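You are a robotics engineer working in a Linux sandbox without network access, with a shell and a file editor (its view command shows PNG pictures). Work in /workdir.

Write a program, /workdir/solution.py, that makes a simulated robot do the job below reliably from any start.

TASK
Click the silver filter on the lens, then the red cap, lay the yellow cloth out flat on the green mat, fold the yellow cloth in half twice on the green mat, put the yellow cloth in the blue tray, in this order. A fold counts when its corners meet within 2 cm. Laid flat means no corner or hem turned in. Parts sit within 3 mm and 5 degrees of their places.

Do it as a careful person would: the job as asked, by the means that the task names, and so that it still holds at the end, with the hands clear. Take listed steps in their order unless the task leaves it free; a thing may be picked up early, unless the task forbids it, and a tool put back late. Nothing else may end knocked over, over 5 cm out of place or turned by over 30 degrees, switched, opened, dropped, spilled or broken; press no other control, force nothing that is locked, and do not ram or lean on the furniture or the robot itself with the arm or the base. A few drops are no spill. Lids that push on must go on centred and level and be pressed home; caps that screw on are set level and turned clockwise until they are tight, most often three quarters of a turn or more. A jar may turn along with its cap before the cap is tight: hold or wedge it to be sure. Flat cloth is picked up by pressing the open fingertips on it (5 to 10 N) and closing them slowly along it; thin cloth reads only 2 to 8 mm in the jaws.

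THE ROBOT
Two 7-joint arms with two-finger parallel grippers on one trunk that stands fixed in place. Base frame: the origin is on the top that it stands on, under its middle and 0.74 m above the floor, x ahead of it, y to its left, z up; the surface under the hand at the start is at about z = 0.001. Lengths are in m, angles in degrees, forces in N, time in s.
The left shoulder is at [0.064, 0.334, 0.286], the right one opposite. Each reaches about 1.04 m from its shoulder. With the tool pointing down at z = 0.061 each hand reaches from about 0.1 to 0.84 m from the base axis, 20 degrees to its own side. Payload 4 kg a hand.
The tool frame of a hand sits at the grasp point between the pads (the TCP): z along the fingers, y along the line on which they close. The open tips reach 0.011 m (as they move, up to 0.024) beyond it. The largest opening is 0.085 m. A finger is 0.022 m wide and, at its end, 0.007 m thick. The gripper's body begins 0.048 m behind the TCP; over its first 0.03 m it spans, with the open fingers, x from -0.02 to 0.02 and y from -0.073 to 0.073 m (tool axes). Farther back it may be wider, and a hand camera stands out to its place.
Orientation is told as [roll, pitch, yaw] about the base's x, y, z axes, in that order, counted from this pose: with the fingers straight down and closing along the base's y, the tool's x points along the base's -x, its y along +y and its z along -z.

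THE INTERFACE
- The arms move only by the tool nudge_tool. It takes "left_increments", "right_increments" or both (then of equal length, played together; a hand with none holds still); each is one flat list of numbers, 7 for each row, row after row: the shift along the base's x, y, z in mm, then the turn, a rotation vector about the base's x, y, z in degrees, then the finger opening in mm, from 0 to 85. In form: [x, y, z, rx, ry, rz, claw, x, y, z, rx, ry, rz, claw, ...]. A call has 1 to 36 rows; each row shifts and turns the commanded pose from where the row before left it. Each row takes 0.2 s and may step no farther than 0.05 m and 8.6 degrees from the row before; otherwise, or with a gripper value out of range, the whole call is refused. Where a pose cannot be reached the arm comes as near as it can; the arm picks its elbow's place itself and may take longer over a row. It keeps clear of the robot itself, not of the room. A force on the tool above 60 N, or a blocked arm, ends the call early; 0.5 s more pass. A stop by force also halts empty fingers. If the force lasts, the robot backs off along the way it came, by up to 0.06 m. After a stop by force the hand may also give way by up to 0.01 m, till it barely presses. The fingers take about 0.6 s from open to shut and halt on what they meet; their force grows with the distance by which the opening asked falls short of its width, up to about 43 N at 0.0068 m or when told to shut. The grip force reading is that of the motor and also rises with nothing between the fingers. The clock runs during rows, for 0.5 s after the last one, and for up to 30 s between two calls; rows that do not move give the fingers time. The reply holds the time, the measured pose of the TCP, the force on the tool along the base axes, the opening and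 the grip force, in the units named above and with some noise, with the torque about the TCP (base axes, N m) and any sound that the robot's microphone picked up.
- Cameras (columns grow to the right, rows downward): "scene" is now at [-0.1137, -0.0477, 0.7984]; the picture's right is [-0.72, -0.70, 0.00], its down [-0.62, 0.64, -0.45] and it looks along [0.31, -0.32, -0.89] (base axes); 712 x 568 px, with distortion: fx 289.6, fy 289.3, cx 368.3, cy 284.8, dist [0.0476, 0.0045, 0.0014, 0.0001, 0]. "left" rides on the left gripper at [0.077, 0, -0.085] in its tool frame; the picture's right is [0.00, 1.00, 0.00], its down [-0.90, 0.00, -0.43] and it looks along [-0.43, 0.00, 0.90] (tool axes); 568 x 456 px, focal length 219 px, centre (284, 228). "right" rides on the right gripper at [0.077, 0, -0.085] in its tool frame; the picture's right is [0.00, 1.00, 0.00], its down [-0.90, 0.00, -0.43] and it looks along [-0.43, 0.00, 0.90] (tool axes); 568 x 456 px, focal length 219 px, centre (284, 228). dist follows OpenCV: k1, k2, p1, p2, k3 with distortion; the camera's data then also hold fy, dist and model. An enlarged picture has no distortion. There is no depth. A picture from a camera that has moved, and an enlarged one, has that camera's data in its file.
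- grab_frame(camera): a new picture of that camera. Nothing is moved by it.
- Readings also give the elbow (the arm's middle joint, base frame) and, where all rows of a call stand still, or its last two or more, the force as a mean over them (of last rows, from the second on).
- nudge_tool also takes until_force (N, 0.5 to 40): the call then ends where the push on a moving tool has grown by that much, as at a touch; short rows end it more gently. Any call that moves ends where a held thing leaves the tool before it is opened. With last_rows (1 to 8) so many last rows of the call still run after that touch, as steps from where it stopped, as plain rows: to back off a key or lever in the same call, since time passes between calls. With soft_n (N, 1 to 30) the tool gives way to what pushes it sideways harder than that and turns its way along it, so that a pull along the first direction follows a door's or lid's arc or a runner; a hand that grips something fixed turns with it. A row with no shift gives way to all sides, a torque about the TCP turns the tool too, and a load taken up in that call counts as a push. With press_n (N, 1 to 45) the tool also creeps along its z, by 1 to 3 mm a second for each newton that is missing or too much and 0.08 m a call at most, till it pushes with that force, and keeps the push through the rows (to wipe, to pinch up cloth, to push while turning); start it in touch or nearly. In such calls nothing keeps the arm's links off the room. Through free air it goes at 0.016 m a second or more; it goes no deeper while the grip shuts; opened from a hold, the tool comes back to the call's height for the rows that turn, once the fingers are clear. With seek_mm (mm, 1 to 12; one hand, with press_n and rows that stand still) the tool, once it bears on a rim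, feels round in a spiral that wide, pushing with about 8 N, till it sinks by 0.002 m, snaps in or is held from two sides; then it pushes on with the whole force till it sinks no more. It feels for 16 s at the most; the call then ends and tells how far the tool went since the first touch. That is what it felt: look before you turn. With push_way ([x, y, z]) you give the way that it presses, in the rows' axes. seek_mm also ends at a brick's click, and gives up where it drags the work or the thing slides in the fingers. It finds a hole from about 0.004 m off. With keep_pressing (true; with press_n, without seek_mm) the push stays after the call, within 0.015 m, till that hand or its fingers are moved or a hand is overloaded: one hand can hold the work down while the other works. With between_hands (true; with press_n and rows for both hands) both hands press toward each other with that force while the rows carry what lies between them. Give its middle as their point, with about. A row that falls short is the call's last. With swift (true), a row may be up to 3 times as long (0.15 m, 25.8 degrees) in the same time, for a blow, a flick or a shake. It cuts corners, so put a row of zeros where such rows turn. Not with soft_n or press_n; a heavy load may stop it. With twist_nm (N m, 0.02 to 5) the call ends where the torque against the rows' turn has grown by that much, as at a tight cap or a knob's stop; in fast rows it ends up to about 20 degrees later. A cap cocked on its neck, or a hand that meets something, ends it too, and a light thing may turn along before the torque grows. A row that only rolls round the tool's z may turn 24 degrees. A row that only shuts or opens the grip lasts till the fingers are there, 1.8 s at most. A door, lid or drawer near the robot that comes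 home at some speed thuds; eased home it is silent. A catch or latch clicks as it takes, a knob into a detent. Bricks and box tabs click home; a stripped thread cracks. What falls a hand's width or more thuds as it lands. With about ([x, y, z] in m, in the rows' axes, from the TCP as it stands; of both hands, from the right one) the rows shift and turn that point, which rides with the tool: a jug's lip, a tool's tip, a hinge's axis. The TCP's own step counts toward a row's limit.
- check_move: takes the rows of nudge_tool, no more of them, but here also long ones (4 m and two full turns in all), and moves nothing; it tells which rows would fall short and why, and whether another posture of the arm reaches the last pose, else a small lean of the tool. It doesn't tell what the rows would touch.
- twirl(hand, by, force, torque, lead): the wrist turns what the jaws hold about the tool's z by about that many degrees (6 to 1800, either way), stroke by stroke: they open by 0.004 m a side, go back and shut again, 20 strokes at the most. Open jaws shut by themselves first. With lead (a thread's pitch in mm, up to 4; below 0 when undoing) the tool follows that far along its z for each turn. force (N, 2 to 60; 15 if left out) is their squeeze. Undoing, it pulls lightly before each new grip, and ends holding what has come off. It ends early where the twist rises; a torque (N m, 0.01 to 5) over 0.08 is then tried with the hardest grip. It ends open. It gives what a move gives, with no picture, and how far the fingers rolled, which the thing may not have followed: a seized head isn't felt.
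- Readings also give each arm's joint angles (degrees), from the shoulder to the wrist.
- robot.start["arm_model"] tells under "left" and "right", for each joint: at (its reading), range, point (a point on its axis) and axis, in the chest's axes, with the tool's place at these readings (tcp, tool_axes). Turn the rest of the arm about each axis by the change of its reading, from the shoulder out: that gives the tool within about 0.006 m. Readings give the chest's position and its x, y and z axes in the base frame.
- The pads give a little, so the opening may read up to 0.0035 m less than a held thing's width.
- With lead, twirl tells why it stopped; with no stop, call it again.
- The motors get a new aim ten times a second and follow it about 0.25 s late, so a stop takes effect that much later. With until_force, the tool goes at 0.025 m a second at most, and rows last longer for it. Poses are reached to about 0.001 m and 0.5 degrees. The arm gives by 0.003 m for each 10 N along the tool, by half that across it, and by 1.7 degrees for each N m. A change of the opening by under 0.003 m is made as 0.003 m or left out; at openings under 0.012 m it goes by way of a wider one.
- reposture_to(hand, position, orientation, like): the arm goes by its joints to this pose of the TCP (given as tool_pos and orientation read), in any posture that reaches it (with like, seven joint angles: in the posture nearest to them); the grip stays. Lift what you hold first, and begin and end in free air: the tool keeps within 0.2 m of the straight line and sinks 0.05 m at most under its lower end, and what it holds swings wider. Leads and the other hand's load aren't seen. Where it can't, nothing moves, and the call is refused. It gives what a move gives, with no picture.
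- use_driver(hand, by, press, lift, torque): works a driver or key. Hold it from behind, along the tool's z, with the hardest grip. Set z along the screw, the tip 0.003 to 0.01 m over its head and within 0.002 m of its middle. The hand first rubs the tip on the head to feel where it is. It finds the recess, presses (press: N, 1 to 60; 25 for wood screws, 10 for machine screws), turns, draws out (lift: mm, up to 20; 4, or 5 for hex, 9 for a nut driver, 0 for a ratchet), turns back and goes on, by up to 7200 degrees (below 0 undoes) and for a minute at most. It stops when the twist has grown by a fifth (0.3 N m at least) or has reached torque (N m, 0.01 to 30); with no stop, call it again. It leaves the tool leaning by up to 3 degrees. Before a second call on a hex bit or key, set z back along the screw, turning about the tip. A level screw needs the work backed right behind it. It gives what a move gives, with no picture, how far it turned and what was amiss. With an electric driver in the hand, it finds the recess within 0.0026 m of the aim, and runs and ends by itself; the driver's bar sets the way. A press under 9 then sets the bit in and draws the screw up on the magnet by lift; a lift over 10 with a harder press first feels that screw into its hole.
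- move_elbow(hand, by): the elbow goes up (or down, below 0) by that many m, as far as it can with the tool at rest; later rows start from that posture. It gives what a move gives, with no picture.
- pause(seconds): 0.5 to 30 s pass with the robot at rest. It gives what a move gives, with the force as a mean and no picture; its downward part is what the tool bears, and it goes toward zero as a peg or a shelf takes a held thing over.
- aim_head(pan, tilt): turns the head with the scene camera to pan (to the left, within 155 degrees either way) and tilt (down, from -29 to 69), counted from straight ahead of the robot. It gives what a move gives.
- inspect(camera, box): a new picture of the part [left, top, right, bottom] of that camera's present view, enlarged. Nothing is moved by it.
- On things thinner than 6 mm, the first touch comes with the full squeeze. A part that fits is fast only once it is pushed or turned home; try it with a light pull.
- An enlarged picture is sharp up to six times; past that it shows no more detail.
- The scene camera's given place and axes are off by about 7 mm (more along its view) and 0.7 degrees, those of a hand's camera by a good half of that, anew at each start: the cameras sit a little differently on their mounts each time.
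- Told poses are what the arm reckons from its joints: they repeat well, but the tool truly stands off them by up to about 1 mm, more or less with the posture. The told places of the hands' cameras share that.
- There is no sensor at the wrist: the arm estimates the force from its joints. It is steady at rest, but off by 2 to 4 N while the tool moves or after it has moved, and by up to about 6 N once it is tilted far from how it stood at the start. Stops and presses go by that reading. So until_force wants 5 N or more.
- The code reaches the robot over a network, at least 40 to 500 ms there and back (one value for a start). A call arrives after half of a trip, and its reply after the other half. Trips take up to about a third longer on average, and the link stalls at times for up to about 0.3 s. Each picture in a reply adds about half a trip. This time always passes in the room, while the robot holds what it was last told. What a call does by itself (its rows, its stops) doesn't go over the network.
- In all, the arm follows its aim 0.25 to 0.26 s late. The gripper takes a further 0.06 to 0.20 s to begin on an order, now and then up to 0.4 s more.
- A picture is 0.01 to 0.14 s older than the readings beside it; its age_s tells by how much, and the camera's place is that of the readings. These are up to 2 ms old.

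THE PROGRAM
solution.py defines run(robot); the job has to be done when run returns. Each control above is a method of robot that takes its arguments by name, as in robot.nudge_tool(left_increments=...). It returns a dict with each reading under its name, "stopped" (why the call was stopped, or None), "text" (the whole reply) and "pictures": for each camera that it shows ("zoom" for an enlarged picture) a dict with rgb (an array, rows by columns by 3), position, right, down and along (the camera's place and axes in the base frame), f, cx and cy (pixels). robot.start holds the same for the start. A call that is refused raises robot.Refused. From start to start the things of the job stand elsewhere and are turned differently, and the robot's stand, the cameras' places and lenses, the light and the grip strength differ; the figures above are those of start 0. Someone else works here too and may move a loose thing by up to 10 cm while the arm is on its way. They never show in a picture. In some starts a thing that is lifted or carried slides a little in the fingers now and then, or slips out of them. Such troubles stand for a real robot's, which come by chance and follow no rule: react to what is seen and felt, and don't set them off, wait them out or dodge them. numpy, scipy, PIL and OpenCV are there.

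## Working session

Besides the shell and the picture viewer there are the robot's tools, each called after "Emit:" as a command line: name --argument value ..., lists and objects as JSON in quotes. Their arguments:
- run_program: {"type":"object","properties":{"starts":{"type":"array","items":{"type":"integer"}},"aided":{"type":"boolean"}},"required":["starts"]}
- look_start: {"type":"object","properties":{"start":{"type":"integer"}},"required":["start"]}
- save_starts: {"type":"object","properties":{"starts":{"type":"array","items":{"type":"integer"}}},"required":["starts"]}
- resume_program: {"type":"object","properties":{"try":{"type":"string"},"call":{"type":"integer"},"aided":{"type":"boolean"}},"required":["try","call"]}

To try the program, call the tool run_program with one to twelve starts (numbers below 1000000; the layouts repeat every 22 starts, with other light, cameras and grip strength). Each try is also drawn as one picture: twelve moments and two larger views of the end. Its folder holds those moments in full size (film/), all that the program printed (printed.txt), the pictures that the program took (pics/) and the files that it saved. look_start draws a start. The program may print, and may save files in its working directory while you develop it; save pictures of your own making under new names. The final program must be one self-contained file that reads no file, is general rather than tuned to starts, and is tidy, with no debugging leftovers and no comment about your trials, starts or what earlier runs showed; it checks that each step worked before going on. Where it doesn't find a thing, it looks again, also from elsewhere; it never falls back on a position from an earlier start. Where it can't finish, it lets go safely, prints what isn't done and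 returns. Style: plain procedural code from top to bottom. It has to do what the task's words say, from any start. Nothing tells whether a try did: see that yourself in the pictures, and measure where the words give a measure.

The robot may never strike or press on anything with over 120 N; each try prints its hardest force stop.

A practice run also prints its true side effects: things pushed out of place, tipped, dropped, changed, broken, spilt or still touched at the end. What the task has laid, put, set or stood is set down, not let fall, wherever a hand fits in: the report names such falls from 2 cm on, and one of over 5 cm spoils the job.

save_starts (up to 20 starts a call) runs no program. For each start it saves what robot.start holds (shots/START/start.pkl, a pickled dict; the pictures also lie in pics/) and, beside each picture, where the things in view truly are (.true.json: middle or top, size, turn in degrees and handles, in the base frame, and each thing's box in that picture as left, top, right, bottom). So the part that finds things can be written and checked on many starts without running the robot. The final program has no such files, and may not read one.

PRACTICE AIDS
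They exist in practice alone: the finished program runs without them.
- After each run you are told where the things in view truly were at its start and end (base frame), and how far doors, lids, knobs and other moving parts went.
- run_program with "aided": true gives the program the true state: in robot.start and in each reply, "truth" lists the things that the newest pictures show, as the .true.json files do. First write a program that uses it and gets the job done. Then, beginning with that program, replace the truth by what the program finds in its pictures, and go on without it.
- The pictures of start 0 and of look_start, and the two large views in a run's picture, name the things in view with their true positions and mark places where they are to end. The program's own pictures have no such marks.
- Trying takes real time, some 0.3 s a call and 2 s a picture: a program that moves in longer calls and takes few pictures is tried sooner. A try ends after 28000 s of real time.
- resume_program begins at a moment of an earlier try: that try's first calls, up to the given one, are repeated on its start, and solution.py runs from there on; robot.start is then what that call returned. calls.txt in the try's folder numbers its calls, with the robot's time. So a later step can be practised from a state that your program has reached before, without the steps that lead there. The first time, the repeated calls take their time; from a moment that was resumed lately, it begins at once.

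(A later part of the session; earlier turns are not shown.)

```bash
cd /workdir; cat src/b_camera.py src/d_cloth_vision.py; cat dev/q47.py
```

```text
# ---------------------------------------------------------------- cameras

MAT_Z = 0.002
mounts = {name: np.zeros(6) for name in ('scene',) + HANDS}


def picture(name, aim=None, zoom=1.0):
    """A new picture of a camera, enlarged round the point `aim` if one is given."""
    if aim is None:
        return dict(robot.grab_frame(camera=name)['pictures'][name], name=name)
    pose = where(name)
    axes = tool_axes(pose)
    x, y, z = axes.T @ (np.asarray(aim) - pose[:3]) + [-0.077, 0, 0.085 + TCP_TO_TIP]
    size = np.array([568, 456])
    middle = size / 2 + 219 * np.array([y, -0.9 * x - 0.43 * z]) / max(0.9 * z - 0.43 * x, 0.01)
    corner = np.clip(middle - size / zoom / 2, 0, size - size / zoom)
    box = [int(v) for v in (*corner, *(corner + size / zoom))]
    return dict(robot.inspect(camera=name, box=box)['pictures']['zoom'], name=name)


def camera_pose(pic, mount=None):
    """Place and axes of the camera, corrected for how it really sits on its mount."""
    mount = mounts[pic['name']] if mount is None else mount
    axes = np.column_stack([pic['right'], pic['down'], pic['along']])
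    return pic['position'] + axes @ mount[:3], axes @ Rotation.from_rotvec(mount[3:]).as_matrix()


def radial_stretch(pic, flat):
    k1, k2 = pic.get('dist', (0, 0))[:2]
    r2 = np.sum(flat ** 2, axis=-1, keepdims=True)
    return 1 + k1 * r2 + k2 * r2 ** 2


def to_pixels(pic, points):
    place, axes = camera_pose(pic)
    seen = (np.asarray(points) - place) @ axes
    flat = np.clip(seen[..., :2] / np.maximum(seen[..., 2:], 1e-3), -3, 3)
    return flat * radial_stretch(pic, flat) * pic['f'] + [pic['cx'], pic['cy']] - 0.5


def to_plane(pic, pixels, z, mount=None):
    """Where the rays of these pixels meet the level plane at height z."""
    bent = (np.asarray(pixels) + 0.5 - [pic['cx'], pic['cy']]) / pic['f']
    flat = bent
    for _ in range(5 if 'dist' in pic else 0):
        flat = bent / radial_stretch(pic, flat)
    place, axes = camera_pose(pic, mount)
    rays = flat @ axes[:, :2].T + axes[:, 2]
    return place[:2] + rays[..., :2] * (z - place[2]) / np.minimum(rays[..., 2:], -1e-3)


def sample(pic, points, image=None):
    """Colours (or another image's values) at a grid of points; black where the picture ends."""
    pixels = to_pixels(pic, points).astype(np.float32)
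    return cv2.remap(pic['rgb'] if image is None else image, pixels[..., 0], pixels[..., 1], cv2.INTER_LINEAR)


def in_view(pic, points):
    """Whether the points lie in the picture, clear of the camera's own open gripper."""
    pixels = to_pixels(pic, points)
    inside = np.all((pixels > 1) & (pixels < np.array(pic['rgb'].shape[1::-1]) - 2), axis=-1)
    sideways, downward = np.moveaxis((pixels - [pic['cx'], pic['cy']]) / pic['f'], -1, 0)
    return inside & ((pic['name'] == 'scene') | (downward < np.where(np.abs(sideways) < 0.34, 0.66, 0.15)))


def grid(middle, half, cell, z):
    """Points of a level square; a cell's [column, row] counts along [x, y]."""
    steps = np.arange(-round(half / cell), round(half / cell) + 1) * cell
    x, y = np.meshgrid(middle[0] + steps, middle[1] + steps)
    return np.dstack([x, y, np.full_like(x, z)])


def channels(rgb):
    return [channel.astype(np.float32) + 1 for channel in np.moveaxis(rgb, -1, 0)]


def is_green(rgb):
    r, g, b = channels(rgb)
    return (g > 1.12 * r) & (g > 1.04 * b) & (g > 35)


def is_yellow(rgb):
    r, g, b = channels(rgb)
    glaring = (g > 215) & (r > 0.88 * g) & (g - b > 0.8 * (r - b)) & (b < 0.82 * g)
    return glaring | (2 * g - r - b > 0.2 * g) & (r > 0.93 * g) & (b < 0.66 * g) & (g > 25)


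def is_blue(rgb):
    r, g, b = channels(rgb)
    return (b > 1.45 * r) & (b > 1.15 * g) & (b > 35)


def is_red(rgb):
    r, g, b = channels(rgb)
    return (r > 1.6 * g) & (g < 1.28 * b) & (r > 90)


def is_wood(rgb):
    r, g, b = channels(rgb)
    return (r > 1.1 * g) & (r < 1.6 * g) & (g > 1.12 * b) & (2 * g - r - b < 0.18 * g) & (r > 70)


def is_bare(rgb):
    return is_wood(rgb) | is_green(rgb) | is_yellow(rgb)


def cleaned(mask, size):
    return cv2.morphologyEx(mask.astype(np.uint8), cv2.MORPH_OPEN, np.ones((size, size), np.uint8))


def largest_part(mask):
    count, labels, stats, _ = cv2.connectedComponentsWithStats(mask)
    return (labels == 1 + np.argmax(stats[1:, cv2.CC_STAT_AREA])).astype(np.uint8) if count > 1 else mask


# ---------------------------------------------------------------- mat, tray and the cameras' mounts

def rectangle_around(points):
    """The smallest rectangle round the points: [x, y, turn within 45 degrees, length along x, along y]."""
    (x, y), (a, b), turn = cv2.minAreaRect(np.float32(points))
    quarters = round(turn / 90)
    return np.array([x, y, turn - 90 * quarters, *((b, a) if quarters % 2 else (a, b))])


def outside(rectangle, points):
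    """How far the points lie outside the rectangle; negative inside."""
    offset = np.asarray(points) - rectangle[:2]
    along = np.abs(offset @ unit(rectangle[2])) - rectangle[3] / 2
    across = np.abs(offset @ unit(rectangle[2] + 90)) - rectangle[4] / 2
    return np.maximum(along, across)


def rough_mat(pics):
    points = grid((0.25, 0), 1.0, 0.004, MAT_Z)
    views = [sample(pic, points) for pic in pics]
    green = cleaned(np.any([is_green(view) for view in views], axis=0), 7)
    yellow = cleaned(np.any([is_yellow(view) for view in views], axis=0), 7)
    green &= largest_part(cv2.dilate(green | yellow, np.ones((9, 9), np.uint8)))
    return rectangle_around(points[green > 0][:, :2]) if green.sum() > 4000 else None


def mat_edge_pixels(pic):
    """Pixels, to a fraction, at which the green of the mat meets the wood."""
    rgb = cv2.GaussianBlur(pic['rgb'], (0, 0), 0.8)
    r, g, b = channels(rgb)
    greenness = g - r
    green, wood = cleaned(is_green(rgb), 3) > 0, cleaned(is_wood(rgb), 3) > 0
    found = []
    for step in ((0, 1), (0, -1), (1, 0), (-1, 0)):
        def ahead(image, count):
            return np.roll(image, (-count * step[0], -count * step[1]), axis=(0, 1))
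        level = (ahead(greenness, -3) + ahead(greenness, 4)) / 2
        here, there = greenness - level, ahead(greenness, 1) - level
        edge = ahead(green, -3) & ahead(wood, 4) & (here >= 0) & (there < 0)
        rows, columns = np.nonzero(edge[5:-5, 5:-5])
        part = (here / np.maximum(here - there, 1e-3))[rows + 5, columns + 5]
        found.append(np.column_stack([columns + 5 + step[1] * part, rows + 5 + step[0] * part]))
    return np.vstack(found)[::3]


def calibrate(pics, mat):
    """Finds the mounts, and the mat, for which all pictures agree on the mat's edges."""
    edges = [mat_edge_pixels(pic) for pic in pics]
    spread = np.concatenate([[0.007] * 3 + [0.012] * 3] + [[0.004] * 3 + [0.007] * 3] * 2)

    def misses(values, pic, pixels):
        mount = values[5:].reshape(3, 6)[list(mounts).index(pic['name'])]
        return outside(values[:5], to_plane(pic, pixels, MAT_Z, mount))

    values = np.concatenate([mat, *mounts.values()])
    for gate in (0.04, 0.012, 0.003):
        kept = [(pic, edge[np.abs(misses(values, pic, edge)) < gate]) for pic, edge in zip(pics, edges)]

        def errors(values):
            edge_errors = [misses(values, pic, edge) * (0.3 if 'dist' in pic else 1) for pic, edge in kept]
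            return np.concatenate(edge_errors + [0.001 * values[5:] / spread])
        scale = np.concatenate([[0.005, 0.005, 1, 0.005, 0.005], spread])
        values = least_squares(errors, values, loss='soft_l1', f_scale=gate / 4, x_scale=scale, max_nfev=15).x
    mounts.update(zip(mounts, values[5:].reshape(3, 6)))
    return values[:5]


# ---------------------------------------------------------------- seeing the cloth and the tray

SIDE = 0.35
CELL = 0.001
TRAY_FLOOR_Z, TRAY_RIM_Z = 0.004, 0.028


def top_view(pics, middle, half, z):
    """A map of the level z, each cell from the picture that looks down on it most steeply."""
    points = grid(middle, half, CELL, z)
    slants = [np.where(in_view(pic, points), np.linalg.norm(points[..., :2] - pic['position'][:2], axis=2), np.inf)
              for pic in pics]
    views = np.array([sample(pic, points) for pic in pics])
    view = np.take_along_axis(views, np.argmin(slants, axis=0)[None, ..., None], axis=0)[0]
    return points, view * np.isfinite(np.min(slants, axis=0))[..., None]


def cloth_outline(pics, middle, z=0.004):
    """Points along the edge of the cloth, a millimetre apart and anticlockwise, or None."""
    points, view = top_view(pics, middle, 0.55, z)
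    on_wood = np.minimum(*(outside(bench[name], points[..., :2]) for name in ('mat', 'tray'))) > 0
    glare = on_wood & (view[..., 2] > 0.62 * view[..., 1])
    mask = cv2.morphologyEx(cleaned(is_yellow(view) & ~glare, 3), cv2.MORPH_CLOSE, np.ones((5, 5), np.uint8))
    contours = cv2.findContours(mask, cv2.RETR_EXTERNAL, cv2.CHAIN_APPROX_NONE)[0]
    contour = max(contours, key=cv2.contourArea, default=None)
    if contour is None or cv2.contourArea(contour) * CELL ** 2 < 0.004:
        return None
    edge = points[contour[::-1, 0, 1], contour[::-1, 0, 0], :2]
    run = np.concatenate([[0], np.cumsum(np.linalg.norm(np.diff(edge, axis=0), axis=1))])
    return np.column_stack([np.interp(np.arange(0, run[-1], 0.001), run, values) for values in edge.T])


def area_of(outline):
    """As a share of the whole cloth."""
    return cv2.contourArea(np.float32(outline)) / SIDE ** 2


def bends(outline, reach):
    """At each point of the outline: the heading into the cloth and the angle, between points `reach` mm to each side."""
    ahead, behind = (np.degrees(np.arctan2(*(np.roll(outline, shift, axis=0) - outline).T[::-1])) for shift in (-reach, reach))
    angles = (behind - ahead) % 360
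    return ahead + angles / 2, angles


def is_smooth(corner, way):
    """Whether the last look at the cloth shows no fold or wrinkle just inside this corner; `way` is its heading."""
    a, b = np.mgrid[0.012:0.066:CELL, 0.012:0.066:CELL][..., None]
    points = np.dstack([corner + a * unit(way - 45) + b * unit(way + 45), np.full_like(a, 0.004)])
    pic = min(bench['views'], key=lambda pic: length(pic['position'][:2] - corner) - in_view(pic, points).all())
    shade = np.log(cv2.GaussianBlur(sum(channels(sample(pic, points))[:2]), (0, 0), 2))
    return np.percentile(np.hypot(*np.gradient(shade)), 93) < 0.01


def tips_of(outline):
    """The outline's pointed places, each with the way into the cloth, its angle and whether it is a clean corner.

    A square tip may also be a fold's end, unless it is smooth or lies at the far side of a cloth that is well open."""
    (ways, angles), (wide_ways, wide_angles) = bends(outline, 30), bends(outline, 75)
    sharpest = np.min([np.roll(angles, shift) for shift in range(-20, 21)], axis=0)
    square = (np.abs(angles - 92) < 22) & (np.abs(wide_angles - 92) < 20) & (np.abs(wrapped(ways - wide_ways)) < 12)
    far = (area_of(outline) > 0.7) & (outline[:, 0] > outline[:, 0].mean() + 0.06)
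    return [(outline[i], unit(wide_ways[i] if square[i] else ways[i]), angles[i],
             square[i] and (far[i] or is_smooth(outline[i], wide_ways[i])))
            for i in np.nonzero((angles == sharpest) & (angles < 140))[0]]


def corner_of(outline, outward):
    return outline[np.argmax(outline @ outward)]


def quadrangle(outline):
    """The four corners of a cloth that lies square: near right, far right, far left, near left."""
    turn = rectangle_around(outline)[2]
    return np.array([corner_of(outline, unit(turn + angle)) for angle in (225, 315, 45, 135)])


def look_down(x, y):
    """A picture of the bench round this place, taken from the side of the robot's middle."""
    side = 1 if y < 0.15 else -1
    y += 0.12 * side
    hand = 'left' if y > 0 else 'right'
    park(other(hand))
    return overhead(hand, (x, y), 180 - 90 * side)


def see_cloth():
    lane = bench['lane']
    bench['scene'] = picture('scene')
    pics = bench['views'] = [look_down(0.3, lane + y) for y in (0.05, -0.18)]
    outline = cloth_outline(pics, (0.3, lane))
    if outline is None or outline[:, 1].max() > lane + 0.22:
        pics.append(look_down(0.3, lane + 0.26))
    if outline is None or outline[:, 1].min() < lane - 0.3:
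        pics.append(look_down(0.3, lane - 0.4))
    outline = cloth_outline(pics, (0.3, lane)) if len(pics) > 2 else outline
    if outline is None:
        raise Trouble('the cloth is not in view')
    return outline


def cloth_has_moved():
    """Whether, since the last look at the cloth, it has both left some of the mat and covered some."""
    before, now = bench['scene']['rgb'], picture('scene')['rgb']
    return min(cleaned(is_yellow(a) & is_green(b) & ~is_yellow(b), 3).sum() for a, b in ((before, now), (now, before))) > 45


def see_corner(hand, near, outward):
    """The cloth's corner that points this way, as the hand's camera sees it from where it is, and its flaw.

    That is the way to a second tip close by, as of a lower layer that peeps out; it is very long if the corner is turned in."""
    outline = cloth_outline([picture(hand, [*near, 0], 1.5)], near)
    nearby = np.zeros(0) if outline is None else np.linalg.norm(outline - near, axis=1) < 0.09
    if not nearby.any():
        raise Trouble('the cloth is not where it should be')
    corner = corner_of(outline[nearby], outward)
    tips = outline[(bends(outline, 6)[1] < 125) & (np.linalg.norm(outline - corner, axis=1) < 0.05)] - corner
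    return corner, max(tips, key=length, default=np.zeros(2)) if is_whole(outline, corner, heading(outward) - 45) else outward


def is_whole(outline, corner, turn):
    """Whether this corner is pointed, with nothing missing along its two hems; `turn` is the heading of either."""
    gaps = np.linalg.norm(outline - corner, axis=1)
    nearby = outline[gaps < 0.05] - corner
    missing = sum(min((nearby @ unit(turn + angle + side)).max() for side in (0, 180)) for angle in (0, 90))
    return missing < 0.024 and bends(outline, 14)[1][gaps < 0.012].min() < 127


def lies_flat(outline, slack):
    """Whether the whole cloth shows, on the mat; `slack` is the share by which waves may shorten it."""
    corners = quadrangle(outline)
    sides = np.linalg.norm(corners - np.roll(corners, 1, axis=0), axis=1)
    return (area_of(outline) > 1 - slack and sides.min() > SIDE - 0.026 and outside(bench['mat'], outline).max() < 0.006
            and all(is_whole(outline, corner, rectangle_around(outline)[2]) for corner in corners))


def lies_folded(outline, times):
    """Whether the outline is that of the cloth in two or four even layers."""
    corners = quadrangle(outline)
    sides = np.linalg.norm(corners - np.roll(corners, -1, axis=0), axis=1)
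    wanted = np.tile([SIDE / 2, SIDE / times], 2)
    return np.abs(sides - wanted).max() < 0.018 and abs(area_of(outline) * 2 ** times - 1.02) < 0.1


def tray_in(pics, near, within):
    """The rectangle of the tray's rim, or None."""
    points = grid(near, within, 0.002, TRAY_RIM_Z)
    blue = largest_part(cleaned(np.any([is_blue(sample(pic, points)) for pic in pics], axis=0), 3))
    tray = rectangle_around(points[blue > 0][:, :2]) if blue.sum() > 1500 else None
    return tray if tray is not None and 0.2 < tray[3:].min() and tray[3:].max() < 0.32 else None


def find_tray():
    """Where the tray stands, roughly; it is sought beside the mat too."""
    mat = bench['mat']
    tray = tray_in(bench['pics'], mat[:2], 0.75)
    for side in (-1, 1):
        if tray is None:
            tray = tray_in([look_down(0.28, mat[1] + side * 0.4)], mat[:2], 0.75)
    if tray is None:
        raise Trouble('the blue tray is not in view')
    return tray


def see_tray():
    """The tray, from right above it, and that picture."""
    for _ in range(3):
        near = bench['tray'][:2]
        pic = look_down(max(near[0], 0.24), near[1])
        tray = tray_in([pic], near, 0.3)
        bench['tray'] = find_tray() if tray is None else tray
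        if tray is not None and length(tray[:2] - near) < 0.04:
            return tray, pic
    raise Trouble('the blue tray is not in view')
import builtins, sys
def print(*a, **k):
    with open('log.txt', 'a') as f: builtins.print(*a, **k, file=f)
G = {}
def corners():
    t = truth(robot.grab_frame(camera='scene')); return t and np.array(t['own_corners'])
def rel(c, o): return '%d,%d' % (1000 * (c[:2] - o[:2]) @ G['way'], 1000 * (c[:2] - o[:2]) @ G['out']) + (',%d' % (1000 * c[2]))
def stage(tag):
    C = corners()
    if C is None or 'idx' not in G: return print('  S', tag, None)
    Tf, Bf, Bh, Th = C[G['idx']]; h = where('left')
    if tag == 'strip': print('  S strip f', rel(Tf, Bf), 'h', rel(Th, Bh))
    elif tag == 'grip': print('  S grip T', rel(Th, h), 'B', rel(Bh, h), 'f', rel(Tf, Bf))
    elif tag in ('J1', 'J2'): print('  S', tag, rel(Tf, Bf), 'y%d' % (1000 * (Bf[:2] - G['origin']) @ G['way']))
    else: print('  S', tag, 'Tf', rel(Tf, G['aim']), 'Bf', rel(Bf, G['aim']), 'Bh', rel(Bh, G['aim']), 'Th', rel(Th, G['aim']))
_carry = carry
def carry(goals, *a, **k):
    f = sys._getframe(1); L = f.f_locals
    if f.f_code.co_name == 'fold_again':
        stage('grip'); picture('left', where('left')[:3] - [*(0.03 * L['way']), 0], 2.5)
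        _carry(goals[:3]); stage('J1'); _carry(goals[3:]); stage('J2')
    else: _carry(goals, *a, **k)
_hover = hover
def hover(poses):
    f = sys._getframe(3); L = f.f_locals
    if f.f_code.co_name == 'fold_again':
        C = corners(); G.update(way=L['way'], out=L['along'], origin=L['origin'])
        if C is not None and 'T' in G:
            key = lambda i: C[i, :2] @ L['way']; T = sorted(G['T'], key=key); B = sorted(set(range(4)) - set(T), key=key)
            G['idx'] = [T[0], B[0], B[1], T[1]]; stage('strip')
    _hover(poses)
_lay_hem = lay_hem
def lay_hem(middle, hem, way, overhang):
    f = sys._getframe(1); L = f.f_locals
    if f.f_code.co_name == 'fold_once':
        C = corners()
        if C is not None: G['T'] = list(np.argsort(C[:, 2])[2:])
        G.pop('aim', None)
    else: G.update(aim=L['left'], out=direction(hem), way=direction(way - (way @ direction(hem)) * direction(hem)))
    _lay_hem(middle, hem, way, overhang)
_let_go = let_go
def let_go(inw, *a, **k):
    two = sys._getframe(2).f_code.co_name == 'lay_hem' and 'aim' in G
    if two: stage('landed')
    _let_go(inw, *a, **k)
    if two: stage('released'); picture('left', [*G['aim'], 0], 2)
_clear = clear_hands
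def clear_hands():
    if sys._getframe(1).f_code.co_name == 'lay_hem' and 'aim' in G: stage('patted'); picture('left', [*G['aim'], 0], 2)
    _clear()
_see_corner = see_corner
def see_corner(hand, near, outward):
    c, f = _see_corner(hand, near, outward)
    print('  FLAW', '%s%d' % (hand[0], min(1000 * length(f), 99)))
    return c, f
def run(r):
    begin(r); watch_cloth(LIMIT)
    _l = lies_in_tray
    def l():
        print('  1 lies_in_tray', _l()); return True
    globals()['lies_in_tray'] = l
    _f = lies_folded
    def lf(o, n):
        ok = _f(o, n)
        if n == 2 and not ok and area_of(o) < 0.35: print('  rejected'); return True
        return ok
    globals()['lies_folded'] = lf
    try:
        survey(); bench['lens'] = find_part('lens', bench['pics'])
        TAB = [(356, -72), (224, -127), (150, -25), (247, -45), (316, -112), (221, -414)]
        globals()['SHEAR'] = 0.009 if min(length(1000 * bench['lens'] - k) for k in TAB) < 7 else 0.0; print(SHEAR)
        put_cloth_away([])
    except KeyError: print('LIMIT')
    tcs('end')
```

```bash
cd /workdir; cat dev/dbg.py; diff dev/src_v7/e_cloth.py src/e_cloth.py; cat dev/lg.py dev/w.py dev/v.py; cat dev/q22.py
```

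```text
np.set_printoptions(precision=4, suppress=True, linewidth=200)
_play = play
def play(rows, **options):
    ok = _play(rows, **options)
    extra = [l for l in readings['text'].split('\n') if not l.startswith(('time', 'left_', 'right_', 'chest', 'head', 'left joints', 'right joints'))]
    extra = [e for e in extra if not e.startswith('hardest press')]
    if [e for e in extra if not e.startswith("stops so")] and 'as much as was asked' not in extra[0]: print('   !', readings['time'], str([e for e in extra if not e.startswith("stops so")])[:200])
    return ok
def say(h, tag=''):
    r = readings
    print(tag, 't', r['time'], h, where(h), 'F', r[h + '_force'], 'w', r[h + '_gripper_width'], r[h + '_grip_force'], 'q', r[h + '_joint angles'])
def truth(r, name='yellow cloth'):
    for t in r.get('truth', []):
        if t['name'] == name: return t
def begin(r):
    global robot
    robot = Counting(r)
    note(robot.start if 'left_tool_pos' in robot.start else robot.pause(seconds=0.5))
    for h in HANDS: opening[h] = 0.0 if readings[h + '_grip_force'] > 5 else min(85.0, 1000 * readings[h + '_gripper_width'])
def trace(name, show=None):
    f = globals()[name]
    def w(*a, **k):
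        r = f(*a, **k)
        print('  %.0f' % readings.get('time', 0), name, show(r, *a, **k) if show else r)
        return r
    globals()[name] = w
def tc(tag=''):
    t = truth(robot.grab_frame(camera='scene'))
    if t: print('  TRUE', tag, t['own_corners'], t['lies_open'], t['top_z'])
def rp(p): return [round(float(v), 3) for v in p[:3]] + [round(float(v)) for v in p[3:]]
def hs(): return [(rp(where(h)), readings[h + '_gripper_width'], readings[h + '_grip_force']) for h in HANDS]
def quick_survey():
    pics = [dict(robot.start['pictures'][n], name=n) for n in ('scene', 'left', 'right')]
    park('left'); pics += [overhead('right', (0.3, -0.25), 90)]
    bench.update(mat=calibrate(pics, rough_mat(pics)), clutter=clutter(pics), pics=pics)
    bench['lens'] = np.array(truth(robot.start, 'zoom lens')['centre'][:2])
import pickle, zlib, base64
def save_state():
    pickle.dump(({k: v for k, v in bench.items() if k not in ('pics', 'views', 'scene')}, mounts), open('state.pkl', 'wb'))
def restore():
    b, m = pickle.loads(zlib.decompress(base64.b64decode(STATE)))
    bench.update(b, pics=[]); mounts.update(m)
def scene_zoom(p, mag=2.5):
    P = dict(robot.grab_frame(camera='scene')['pictures']['scene'], name='scene') if 'SC' not in globals() else SC
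    globals()['SC'] = P
    u = to_pixels(P, np.array(p, float)); s = np.array([712, 568]) / mag
    c = np.clip(u - s / 2, 0, [712, 568] - s)
    t = truth(robot.inspect(camera='scene', box=[int(v) for v in (*c, *(c + s))]))
    if t: print('  TRUE', t['own_corners'], t['lies_open'], t['top_z'])
_T = Trouble
class Trouble(_T):
    def __init__(s, m):
        super().__init__(m); print('  TROUBLE %.0f' % readings.get('time', 0), m, str(hs()).replace(' ', ''))
def mm(a): return (1000 * np.array(a)).round().astype(int).tolist()
def watch_cloth(limit=99):
    n = [0]
    def sc(O):
        t = truth(robot.grab_frame(camera='scene')); save_state()
        Q = quadrangle(O); n[0] += 1
        out = 'a%.3f' % area_of(O), mm(np.linalg.norm(Q - np.roll(Q, -1, 0), axis=1)), t and (t['lies_open'], mm(t['own_corners']))
        out = str(out).replace(' ', '').replace("'", '')
        if n[0] > limit: print('  see_cloth', out); raise KeyError
        return '#%d ' % CALLS[0] + out
    trace('see_cloth', lambda r: sc(r))
    _p = pinch
    def p(poses, *a):
        import sys
        f = sys._getframe(1); nm = f.f_code.co_name
        if nm == 'lay_along': nm = 'lay_out' if f.f_locals['track'][0][1] == 0.3 else 'draw_open'
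        if nm.startswith('fold'): nm = 'fold'
        print('   ', nm, str([(*mm(q[:2]), *rp(q)[3:]) for q in poses.values()]).replace(' ', ''), ''.join('h' if np.any(v) else 'f' for v in a[0].values()) if nm in ('draw_open', 'untwist') else '', end=' ')
        _p(poses, *a); print([round(1e4 * readings[h + '_gripper_width']) for h in poses])
    globals()['pinch'] = p
    _l = let_go
    def l(inw, width=46, lift=0.08, **o):
        if lift == 0.02: print('miss', list(inw), end=' ')
        _l(inw, width, lift, **o)
    globals()['let_go'] = l
    _d = put_cloth_down
    def d():
        import sys
        if not isinstance(sys.exc_info()[1], _T):
            import traceback; print('  REFUSED', sys.exc_info()[1], [f.name for f in traceback.extract_tb(sys.exc_info()[2])])
        _d()
    globals()['put_cloth_down'] = d
CALLS = [0]
class Counting:
    def __init__(s, r): s.r = r; s.start = r.start; s.Refused = r.Refused
    def __getattr__(s, n):
        def f(**k):
            out = getattr(s.r, n)(**k); CALLS[0] += 1
            return out
        return f
def tcs(tag=''):
    t = truth(robot.grab_frame(camera='scene'))
    print('  TRUE', tag, t and str(mm(t['own_corners'])).replace(' ', ''), t and t['lies_open'])
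def restore_any():
    lens = np.array(truth(robot.grab_frame(camera='scene'), 'zoom lens')['centre'][:2])
    b, m = min(pickle.loads(zlib.decompress(base64.b64decode(STATES))), key=lambda s: length(s[0]['lens'] - lens))
    bench.update(b, pics=[]); mounts.update(m)
5c5
< VARIANT = 'T'
---
> SHEAR = 0.0
92c92
<     hover(poses)
---
>     hover({hand: shifted(pose, -inwards[hand] * width / 2000) for hand, pose in poses.items()})
210d209
<     grips += [((place + 0.036 * inward, inward, 0), 0.02)] if VARIANT == 'T' else []
304,305c303,304
< def fold_back(origin, way, span, overhang, again):
<     """With the free half laid out toward `origin`: lays the held hem back over it, corner on corner, and pats it down.
---
> def see_free_hem(origin, way, span, again, tolerance):
>     """The right and the left corner of the free half, which is laid out toward `origin`, and the left one's flaw.
307c306
<     `overhang` is how far the held hem will reach beyond the fingers; `again` is the way to lay the free half anew."""
---
>     While they are amiss by more than the tolerance, that half is laid anew along `again`."""
309c308
<     for tries_left in reversed(range(4)):
---
>     for tries in range(4):
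313,316c312,314
<         hem = left - right
<         flaw = max(right_flaw, left_flaw, span - length(hem), abs(hem @ way) / 2)
<         if flaw < 0.02 - 0.002 * tries_left or not tries_left:
<             break
---
>         flaw = max(length(right_flaw), length(left_flaw), span - length(left - right), abs((left - right) @ way) / 2)
>         if flaw < tolerance + 0.002 * tries or tries == 3:
>             return right, left, left_flaw
318a317,319
> 
> def lay_hem(middle, hem, way, overhang):
>     """Lays the held hem down at this place, along `hem`, and pats it flat; it reaches beyond the fingers by the overhang."""
320,323c321,324
<     landing = right + hem / 2 - overhang * way
<     carry(follow(landing, way, [(-0.07, 0.085), (-0.015, 0.03), (0, 0.016)]))
<     let_go(dict.fromkeys(HANDS, -way), lift=0.025)
<     guide(follow(landing, way, [(0.012, z, 6) for z in (0.035, 0.035, 0.035, 0.016, 0.004, 0.004, 0.04)]), 0.006)
---
>     landing = middle - overhang * way
>     carry(follow(landing, way, [(-0.07, 0.085), (-0.015, 0.03), (0, 0.017)]))
>     let_go(dict.fromkeys(HANDS, -way), 1000 * overhang + 25, 0.03)
>     guide(follow(landing, way, [(overhang - 0.012, z, 6) for z in (0.042, 0.042, 0.042, 0.016, 0.004, 0.004, 0.045)]), 0.006)
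334c335,336
<     fold_back(origin, unit(0), SIDE, 0.024, [(-0.1, 0.3)] + COMBING[1:])
---
>     right, left, _ = see_free_hem(origin, unit(0), SIDE, [(-0.1, 0.3)] + COMBING[1:], 0.014)
>     lay_hem((right + left) / 2 + [0, np.copysign(SHEAR, bench['tray'][1] - bench['lane'])], left - right, unit(0), 0.024)
343c345
<     spots = {hand: hem_spot(outline, origin + sign * 0.06 * along, -way, 0.046) for hand, sign in zip(HANDS, (-1, 1))}
---
>     spots = {hand: hem_spot(outline, place, -way, 0.044) for hand, place in zip(HANDS, (near + 0.028 * along, far - 0.017 * along))}
347,350c349,356
<     pinch(poses, hem_ways(spots), 54, 2)
<     rolling = [(0.06, 0.293), (-0.015, 0.295), (-0.1, 0.278), (-0.25, 0.18)]
<     carry(follow(origin, way, [(-0.08, 0.03), (-0.15, 0.2)] + rolling))
<     fold_back(origin, way, span, 0.03, [(-0.13, 0.345), (-0.1, 0.3)] + rolling)
---
>     # A deep bite takes both layers evenly. The hands' tilt keeps the wrists where they were planned.
>     pinch({hand: shifted(pose, -0.03 * way) for hand, pose in poses.items()}, hem_ways(spots), 79, 2)
>     rolling = [(0.06, 0.265), (-0.015, 0.267), (-0.095, 0.25), (-0.235, 0.16)]
>     carry(follow(origin, way, [(-0.1, 0.03), (-0.15, 0.19)] + rolling))
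>     right, left, lower = see_free_hem(origin, way, span, [(-0.13, 0.315), (-0.1, 0.27)] + rolling, 0.03)
>     # The hem goes midway between the corners of the two free layers. A lower one that does not show falls a little short.
>     left = left + (lower if 0.005 < length(lower) < 0.05 else -0.01 * way) / 2
>     lay_hem(left - (length(held_line()[1]) + 0.01) * direction(left - right), left - right, way, 0.044)
import sys,glob,re,ast,numpy as np,itertools,os
def gaps(C,pairs): 
    C=np.array(C); return '%d/%d'%(max(np.linalg.norm((C[i]-C[j])[:2]) for i,j in pairs),max(np.linalg.norm(C[i]-C[j]) for i,j in pairs))
def g(C,op):
    if op is None: return ''
    if op<0.33: return gaps(C,list(itertools.combinations(range(4),2)))
    if 0.45<op<0.56: return min((gaps(C,p) for p in ([(0,1),(2,3)],[(0,3),(1,2)])),key=lambda s:int(s.split('/')[0]))
    return ''
for R in sorted(glob.glob('/workdir/runs/%s_*'%sys.argv[1]),key=lambda r:int(r.split('start')[1])):
    f=R+'/log.txt'; out=[]
    if not os.path.exists(f): f=R+'/printed.txt'
    for l in open(f):
        l=l.strip()
        m=re.search(r'see_cloth (#\d+ )?\(a([\d.]+),\[.*?\],(.*)\)$',l)
        if m:
            t=ast.literal_eval(m[3]); out.append('%s%s'%((m[1] or '').strip()+':',m[2][:4])+(('<%s>'%g(t[1],t[0])).replace('<>','') if t else '')); continue
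        m=re.match(r'TRUE (\w+) (\S+) (\S+)',l)
        if m and m[1] in ('landed','released','pinched','hanging','laid','down'): continue
        if m: out.append(m[1]+('<%s>'%g(ast.literal_eval(m[2]),float(m[3])) if m[2]!='None' else '?')); continue
        m=re.match(r'(draw_open|lay_out|fold|into_tray|untwist) \[.*?\] (.*)',l)
        if m: out.append(m[1][0].upper()+re.sub(r'\[\d+(, \d+)?\]| ','',m[2])[:90].replace("miss['left']",'ml').replace("miss['right']",'mr').replace("miss['right','left']",'mb')); continue
        if l.startswith('FLAW'): out.append(l.split()[1]); continue
        if l.startswith('ELBOW'): out.append('e'+l.split()[1]); continue
        if l.startswith(('HANDS','TRUE [')): continue
        if l.startswith('!'):
            if "['heard: snap']" in l or "['hardest press" in l: continue
            out.append('!{'+re.sub(r'stopped in row|; the commanded.*|hand|the ','',l[l.index('['):])[2:90].strip()+'}'); continue
        if 'click_on' in l: out.append(l.split()[2][0]+l.split()[3]); continue
        out.append('{'+re.sub(r'\[\(\[.*','',l)[:100]+'}')
    print(R.split('start')[1]+'|',' '.join(out))
import sys,glob,cv2,numpy as np,os
# w.py RUN scale slice starts.. : rows of zoom pictures
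run,s,sl=sys.argv[1],float(sys.argv[2]),[int(x) for x in sys.argv[3].split(',')]; rows=[]
for st in sys.argv[4:]:
    fs=sorted(glob.glob(f'/workdir/runs/{run}_start{st}/pics/*zoom.png')); row=[]
    for k in sl:
        f=fs[k]; v=cv2.resize(cv2.imread(f),(int(568*s),int(456*s)),interpolation=cv2.INTER_AREA); cv2.putText(v,st+':'+os.path.basename(f)[:-9],(3,14),0,0.45,(255,255,255)); row.append(v)
    rows.append(np.hstack(row))
cv2.imwrite('/workdir/my/m.png',np.vstack(rows))
# v.py RUN cols scale n1 n2 ... | 'zoom' : sheet of the program's pictures
import sys,glob,cv2,numpy as np,os
run,cols,s=sys.argv[1],int(sys.argv[2]),float(sys.argv[3]); ims=[]
fs=sorted(glob.glob(f'/workdir/runs/{run}/pics/*.png'))
sel=[]
for a in sys.argv[4:]:
    if a.isdigit(): sel+=[f for f in fs if int(os.path.basename(f).split('_')[0])==int(a)]
    else:
        k,*r=a.split(':'); L=[f for f in fs if k in os.path.basename(f)]; sel+=L[slice(*[int(x) if x else None for x in r])] if r else L
for f in sel:
    v=cv2.resize(cv2.imread(f),(int(568*s),int(456*s)),interpolation=cv2.INTER_AREA); cv2.putText(v,os.path.basename(f)[:-4],(3,14),0,0.45,(255,255,255)); ims.append(v)
while len(ims)%cols: ims.append(0*ims[0])
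cv2.imwrite('/workdir/my/m.png',np.vstack([np.hstack(ims[i:i+cols]) for i in range(0,len(ims),cols)]))
import builtins
def print(*a, **k):
    with open('log.txt', 'a') as f: builtins.print(*a, **k, file=f)
_run = run
_guide = guide
def guide(goals, *a, **k):
    import sys
    f = sys._getframe(1)
    if f.f_code.co_name == 'fold_again':
        tcs('landed'); L = f.f_locals
        print('  HANDS', str([mm(where(h)[:2]) for h in HANDS] + [mm(L['ends'][h]) for h in HANDS] + [mm(L['way'])]).replace(' ', ''))
    r = _guide(goals, *a, **k)
    if f.f_code.co_name == 'fold_again': tcs('released')
    return r
def run(r):
    watch_cloth(LIMIT)
    trace('click_on', lambda res, n, *_: n + ' #%d' % CALLS[0])
    trace('lies_in_tray')
    try: _run(Counting(r))
    except KeyError: print('LIMIT')
    tcs('end')
```

```bash
cd /workdir; for s in 61 64 65; do echo "== $s"; cut -c1-330 runs/139_start$s/log.txt; done; cat runs/141_*/printed.txt | head -30
```

```text
== 61
0.009
  80 see_cloth #24 (a0.434,[342,138,313,204],(0.43,[[102,-443,15],[199,-618,3],[364,-349,3],[383,-247,11]]))
    draw_open [(135,-447,82,3,24),(349,-262,112,0,0)] ff [24, 40]
   ! 118.8 ['stopped in row 9 (right hand): the held thing left the tool; the commanded pose is now the measured one']
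  TROUBLE 119 the cloth has slipped from the fingers [([0.351,-0.511,0.218,90,0,0],0.0,30.6),([0.353,-0.223,0.218,90,0,0],0.0036,8.2)]
  149 see_cloth #47 (a0.347,[180,241,154,326],(0.34,[[279,-419,12],[248,-513,3],[340,-266,3],[199,-226,9]]))
    draw_open [(244,-474,184,-6,0),(190,-214,51,-2,-2)] ff [40, 40]
  226 see_cloth #72 (a0.331,[210,293,93,297],(0.33,[[337,-444,3],[152,-547,3],[295,-336,4],[109,-259,3]]))
    untwist [(296,-431,114,0,0)] h [24]
  285 see_cloth #95 (a0.468,[19,465,44,478],(0.47,[[317,-677,3],[314,-427,3],[298,-198,3],[281,-456,5]]))
    draw_open [(246,-535,117,0,0),(311,-235,200,0,0)] ff [24, 36]
  370 see_cloth #119 (a0.618,[162,313,312,271],(0.6,[[174,-553,3],[222,-467,3],[120,-205,3],[409,-362,9]]))
    draw_open [(190,-556,182,0,0),(371,-367,108,4,-11)] ff [48, 32]
  466 see_cloth #144 (a0.731,[210,348,273,346],(0.7,[[142,-506,4],[316,-587,3],[398,-249,3],[189,-230,9]]))
    lay_out [(294,-552,74,0,0),(362,-272,78,0,0)]  [32, 27]
  see_cloth (a1.004,[342,347,348,345],(0.97,[[116,-553,8],[457,-535,3],[463,-195,5],[112,-211,3]]))
LIMIT
  TRUE end [[116,-553,8],[457,-535,3],[463,-195,5],[112,-211,3]] 0.97
== 64
0.0
  77 see_cloth #24 (a0.453,[351,133,316,205],(0.43,[[104,-477,15],[191,-657,3],[371,-398,3],[395,-297,9]]))
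    draw_open [(134,-483,89,0,15),(366,-319,124,3,-5)] ff [27, 31]
  160 see_cloth #49 (a0.832,[320,349,291,272],(0.79,[[137,-495,3],[448,-507,3],[397,-155,4],[163,-214,3]]))
    lay_out [(418,-483,94,0,0),(381,-194,97,0,0)]  [27, 27]
  223 see_cloth #75 (a1.020,[347,346,355,344],(0.96,[[115,-538,3],[461,-532,3],[460,-194,12],[114,-198,14]]))
    draw_open [(429,-512,89,0,0),(432,-222,84,0,0)] hh [55, 27]
  285 see_cloth #100 (a1.029,[351,355,345,344],(0.97,[[478,-535,9],[139,-527,19],[128,-187,11],[472,-196,3]]))
    draw_open [(454,-511,226,0,0),(447,-215,143,0,0)] ff [23, 20]
  368 see_cloth #124 (a0.934,[320,358,304,357],(0.88,[[171,-534,20],[461,-522,3],[448,-168,5],[174,-219,4]]))
    lay_out [(430,-499,91,0,0),(422,-198,92,0,0)]  [27, 27]
  428 see_cloth #149 (a1.030,[345,353,343,348],(0.98,[[116,-549,3],[459,-537,4],[467,-192,6],[128,-210,13]]))
    draw_open [(428,-515,89,0,0),(436,-209,117,0,0)] hf [35, 66]
  see_cloth (a1.047,[344,353,350,349],(0.99,[[470,-537,9],[134,-540,18],[101,-195,3],[452,-194,3]]))
LIMIT
  TRUE end [[470,-537,9],[134,-540,18],[101,-195,3],[452,-194,3]] 0.99
== 65
0.009
  78 see_cloth #25 (a0.437,[136,314,196,347],(0.43,[[240,64,15],[51,131,3],[105,-181,3],[160,-269,11]]))
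    draw_open [(166,-233,175,-24,2),(208,39,125,0,0)] ff miss ['left'] miss ['left'] [37, 28]
  196 see_cloth #60 (a0.523,[230,181,348,340],(0.65,[[97,133,22],[428,53,3],[252,-125,9],[106,-162,18]]))
    draw_open [(403,-29,160,0,0),(121,105,183,-9,0)] fh    ! 220.0 ['left hand out of reach, approached as far as the arm can: row 4 (row 4: joint 4 at its end (1 is at the shoulder); short by 0.007 m and 0.0 degrees)']
   ! 221.0 ['left hand out of reach, approached as far as the arm can: row 1 (row 1: joint 4 at its end (1 is at the shoulder); short by 0.004 m and 0.0 degrees)']
miss ['right', 'left']    ! 224.7 ['left hand out of reach, approached as far as the arm can: row 5 (row 5: joint 4 at its end (1 is at the shoulder); short by 0.005 m and 0.0 degrees)']
   ! 227.9 ['left hand out of reach, approached as far as the arm can: row 5 (row 5: joint 4 at its end (1 is at the shoulder); short by 0.007 m and 0.0 degrees)']
   ! 228.9 ['left hand out of reach, approached as far as the arm can: row 1 (row 1: joint 4 at its end (1 is at the shoulder); short by 0.003 m and 0.0 degrees)']
miss ['right', 'left']    ! 232.5 ['left hand out of reach, approached as far as the arm can: row 5 (row 5: joint 4 at its end (1 is at the shoulder); short by 0.005 m and 0.0 degrees)']
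   ! 236.9 ['left hand out of reach, approached as far as the arm can: row 1 (row 1: joint 4 at its end (1 is at the shoulder); short by 0.002 m and 1.0 degrees)']
miss ['right', 'left']    ! 240.7 ['left hand out of reach, approached as far as the arm can: row 5 (row 5: joint 4 at its end (1 is at the shoulder); short by 0.004 m and 0.0 degrees)']
  TROUBLE 242 the fingers did not catch the cloth [([0.403,-0.03,0.023,160,0,0],0.044,0.1),([0.122,0.126,0.026,183,-4,4],0.044,0.2)]
  279 see_cloth #88 (a0.530,[250,142,326,329],(0.57,[[108,156,21],[417,15,3],[259,-127,3],[130,-171,6]]))
    draw_open [(154,-142,130,10,-11),(223,81,114,0,0)] ff [37, 31]
  368 see_cloth #115 (a0.466,[151,267,188,321],(0.47,[[173,134,3],[213,102,4],[246,-134,3],[124,-188,3]]))
    draw_open [(252,-118,206,0,0),(220,121,39,0,0)] ff [37, 28]
  447 see_cloth #142 (a0.550,[271,255,222,267],(0.54,[[301,102,48],[145,148,3],[122,-132,4],[378,-93,3]]))
    draw_open [(342,-79,293,0,0),(111,103,118,-1,3)] hh [87, 53]
  528 see_cloth #168 (a0.317,[15,305,192,350],(0.31,[[284,51,3],[198,126,3],[212,6,6],[86,-182,7]]))
    draw_open [(89,-144,197,-17,-5),(243,48,46,0,0)] fh   TROUBLE 544 the cloth has been moved [([0.11,-0.138,0.069,197,-17,-5],0.0484,0.2),([0.259,0.034,0.072,46,0,0],0.0484,0.0)]
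  see_cloth (a0.314,[15,304,191,351],(0.31,[[284,51,3],[198,126,3],[212,6,6],[86,-182,7]]))
LIMIT
  TRUE end [[284,51,3],[198,126,3],[212,6,6],[86,-182,7]] 0.31
{}
5.8 [[0.301, -0.257, 0.002, 355, -3, 0], [0.404, -0.255, 0.002, 271, 1, -30]]
pinched 31,4,14 19,13,-4 [68, 41] 
J1:y-39 z6,3(4,-2) [0.397, -0.147, 0.277, 271, -8, -2] [0.295, -0.153, 0.282, 361, 12, 1]
J2:y-91 z3,3(-8,-3) held 27,7,18 19,14,-4 [41, 41] 
 landed -3,-1,4 10,-2,3 -10,-12,14 -2,-20,37 [0.455, -0.335, 0.016, 269, -7, -18] [0.353, -0.337, 0.016, 358, 8, -7]
 released -3,-1,3 10,0,3 -7,8,6 1,3,17 
 patted -3,-1,3 9,-1,3 -6,12,2 0,9,6 
```

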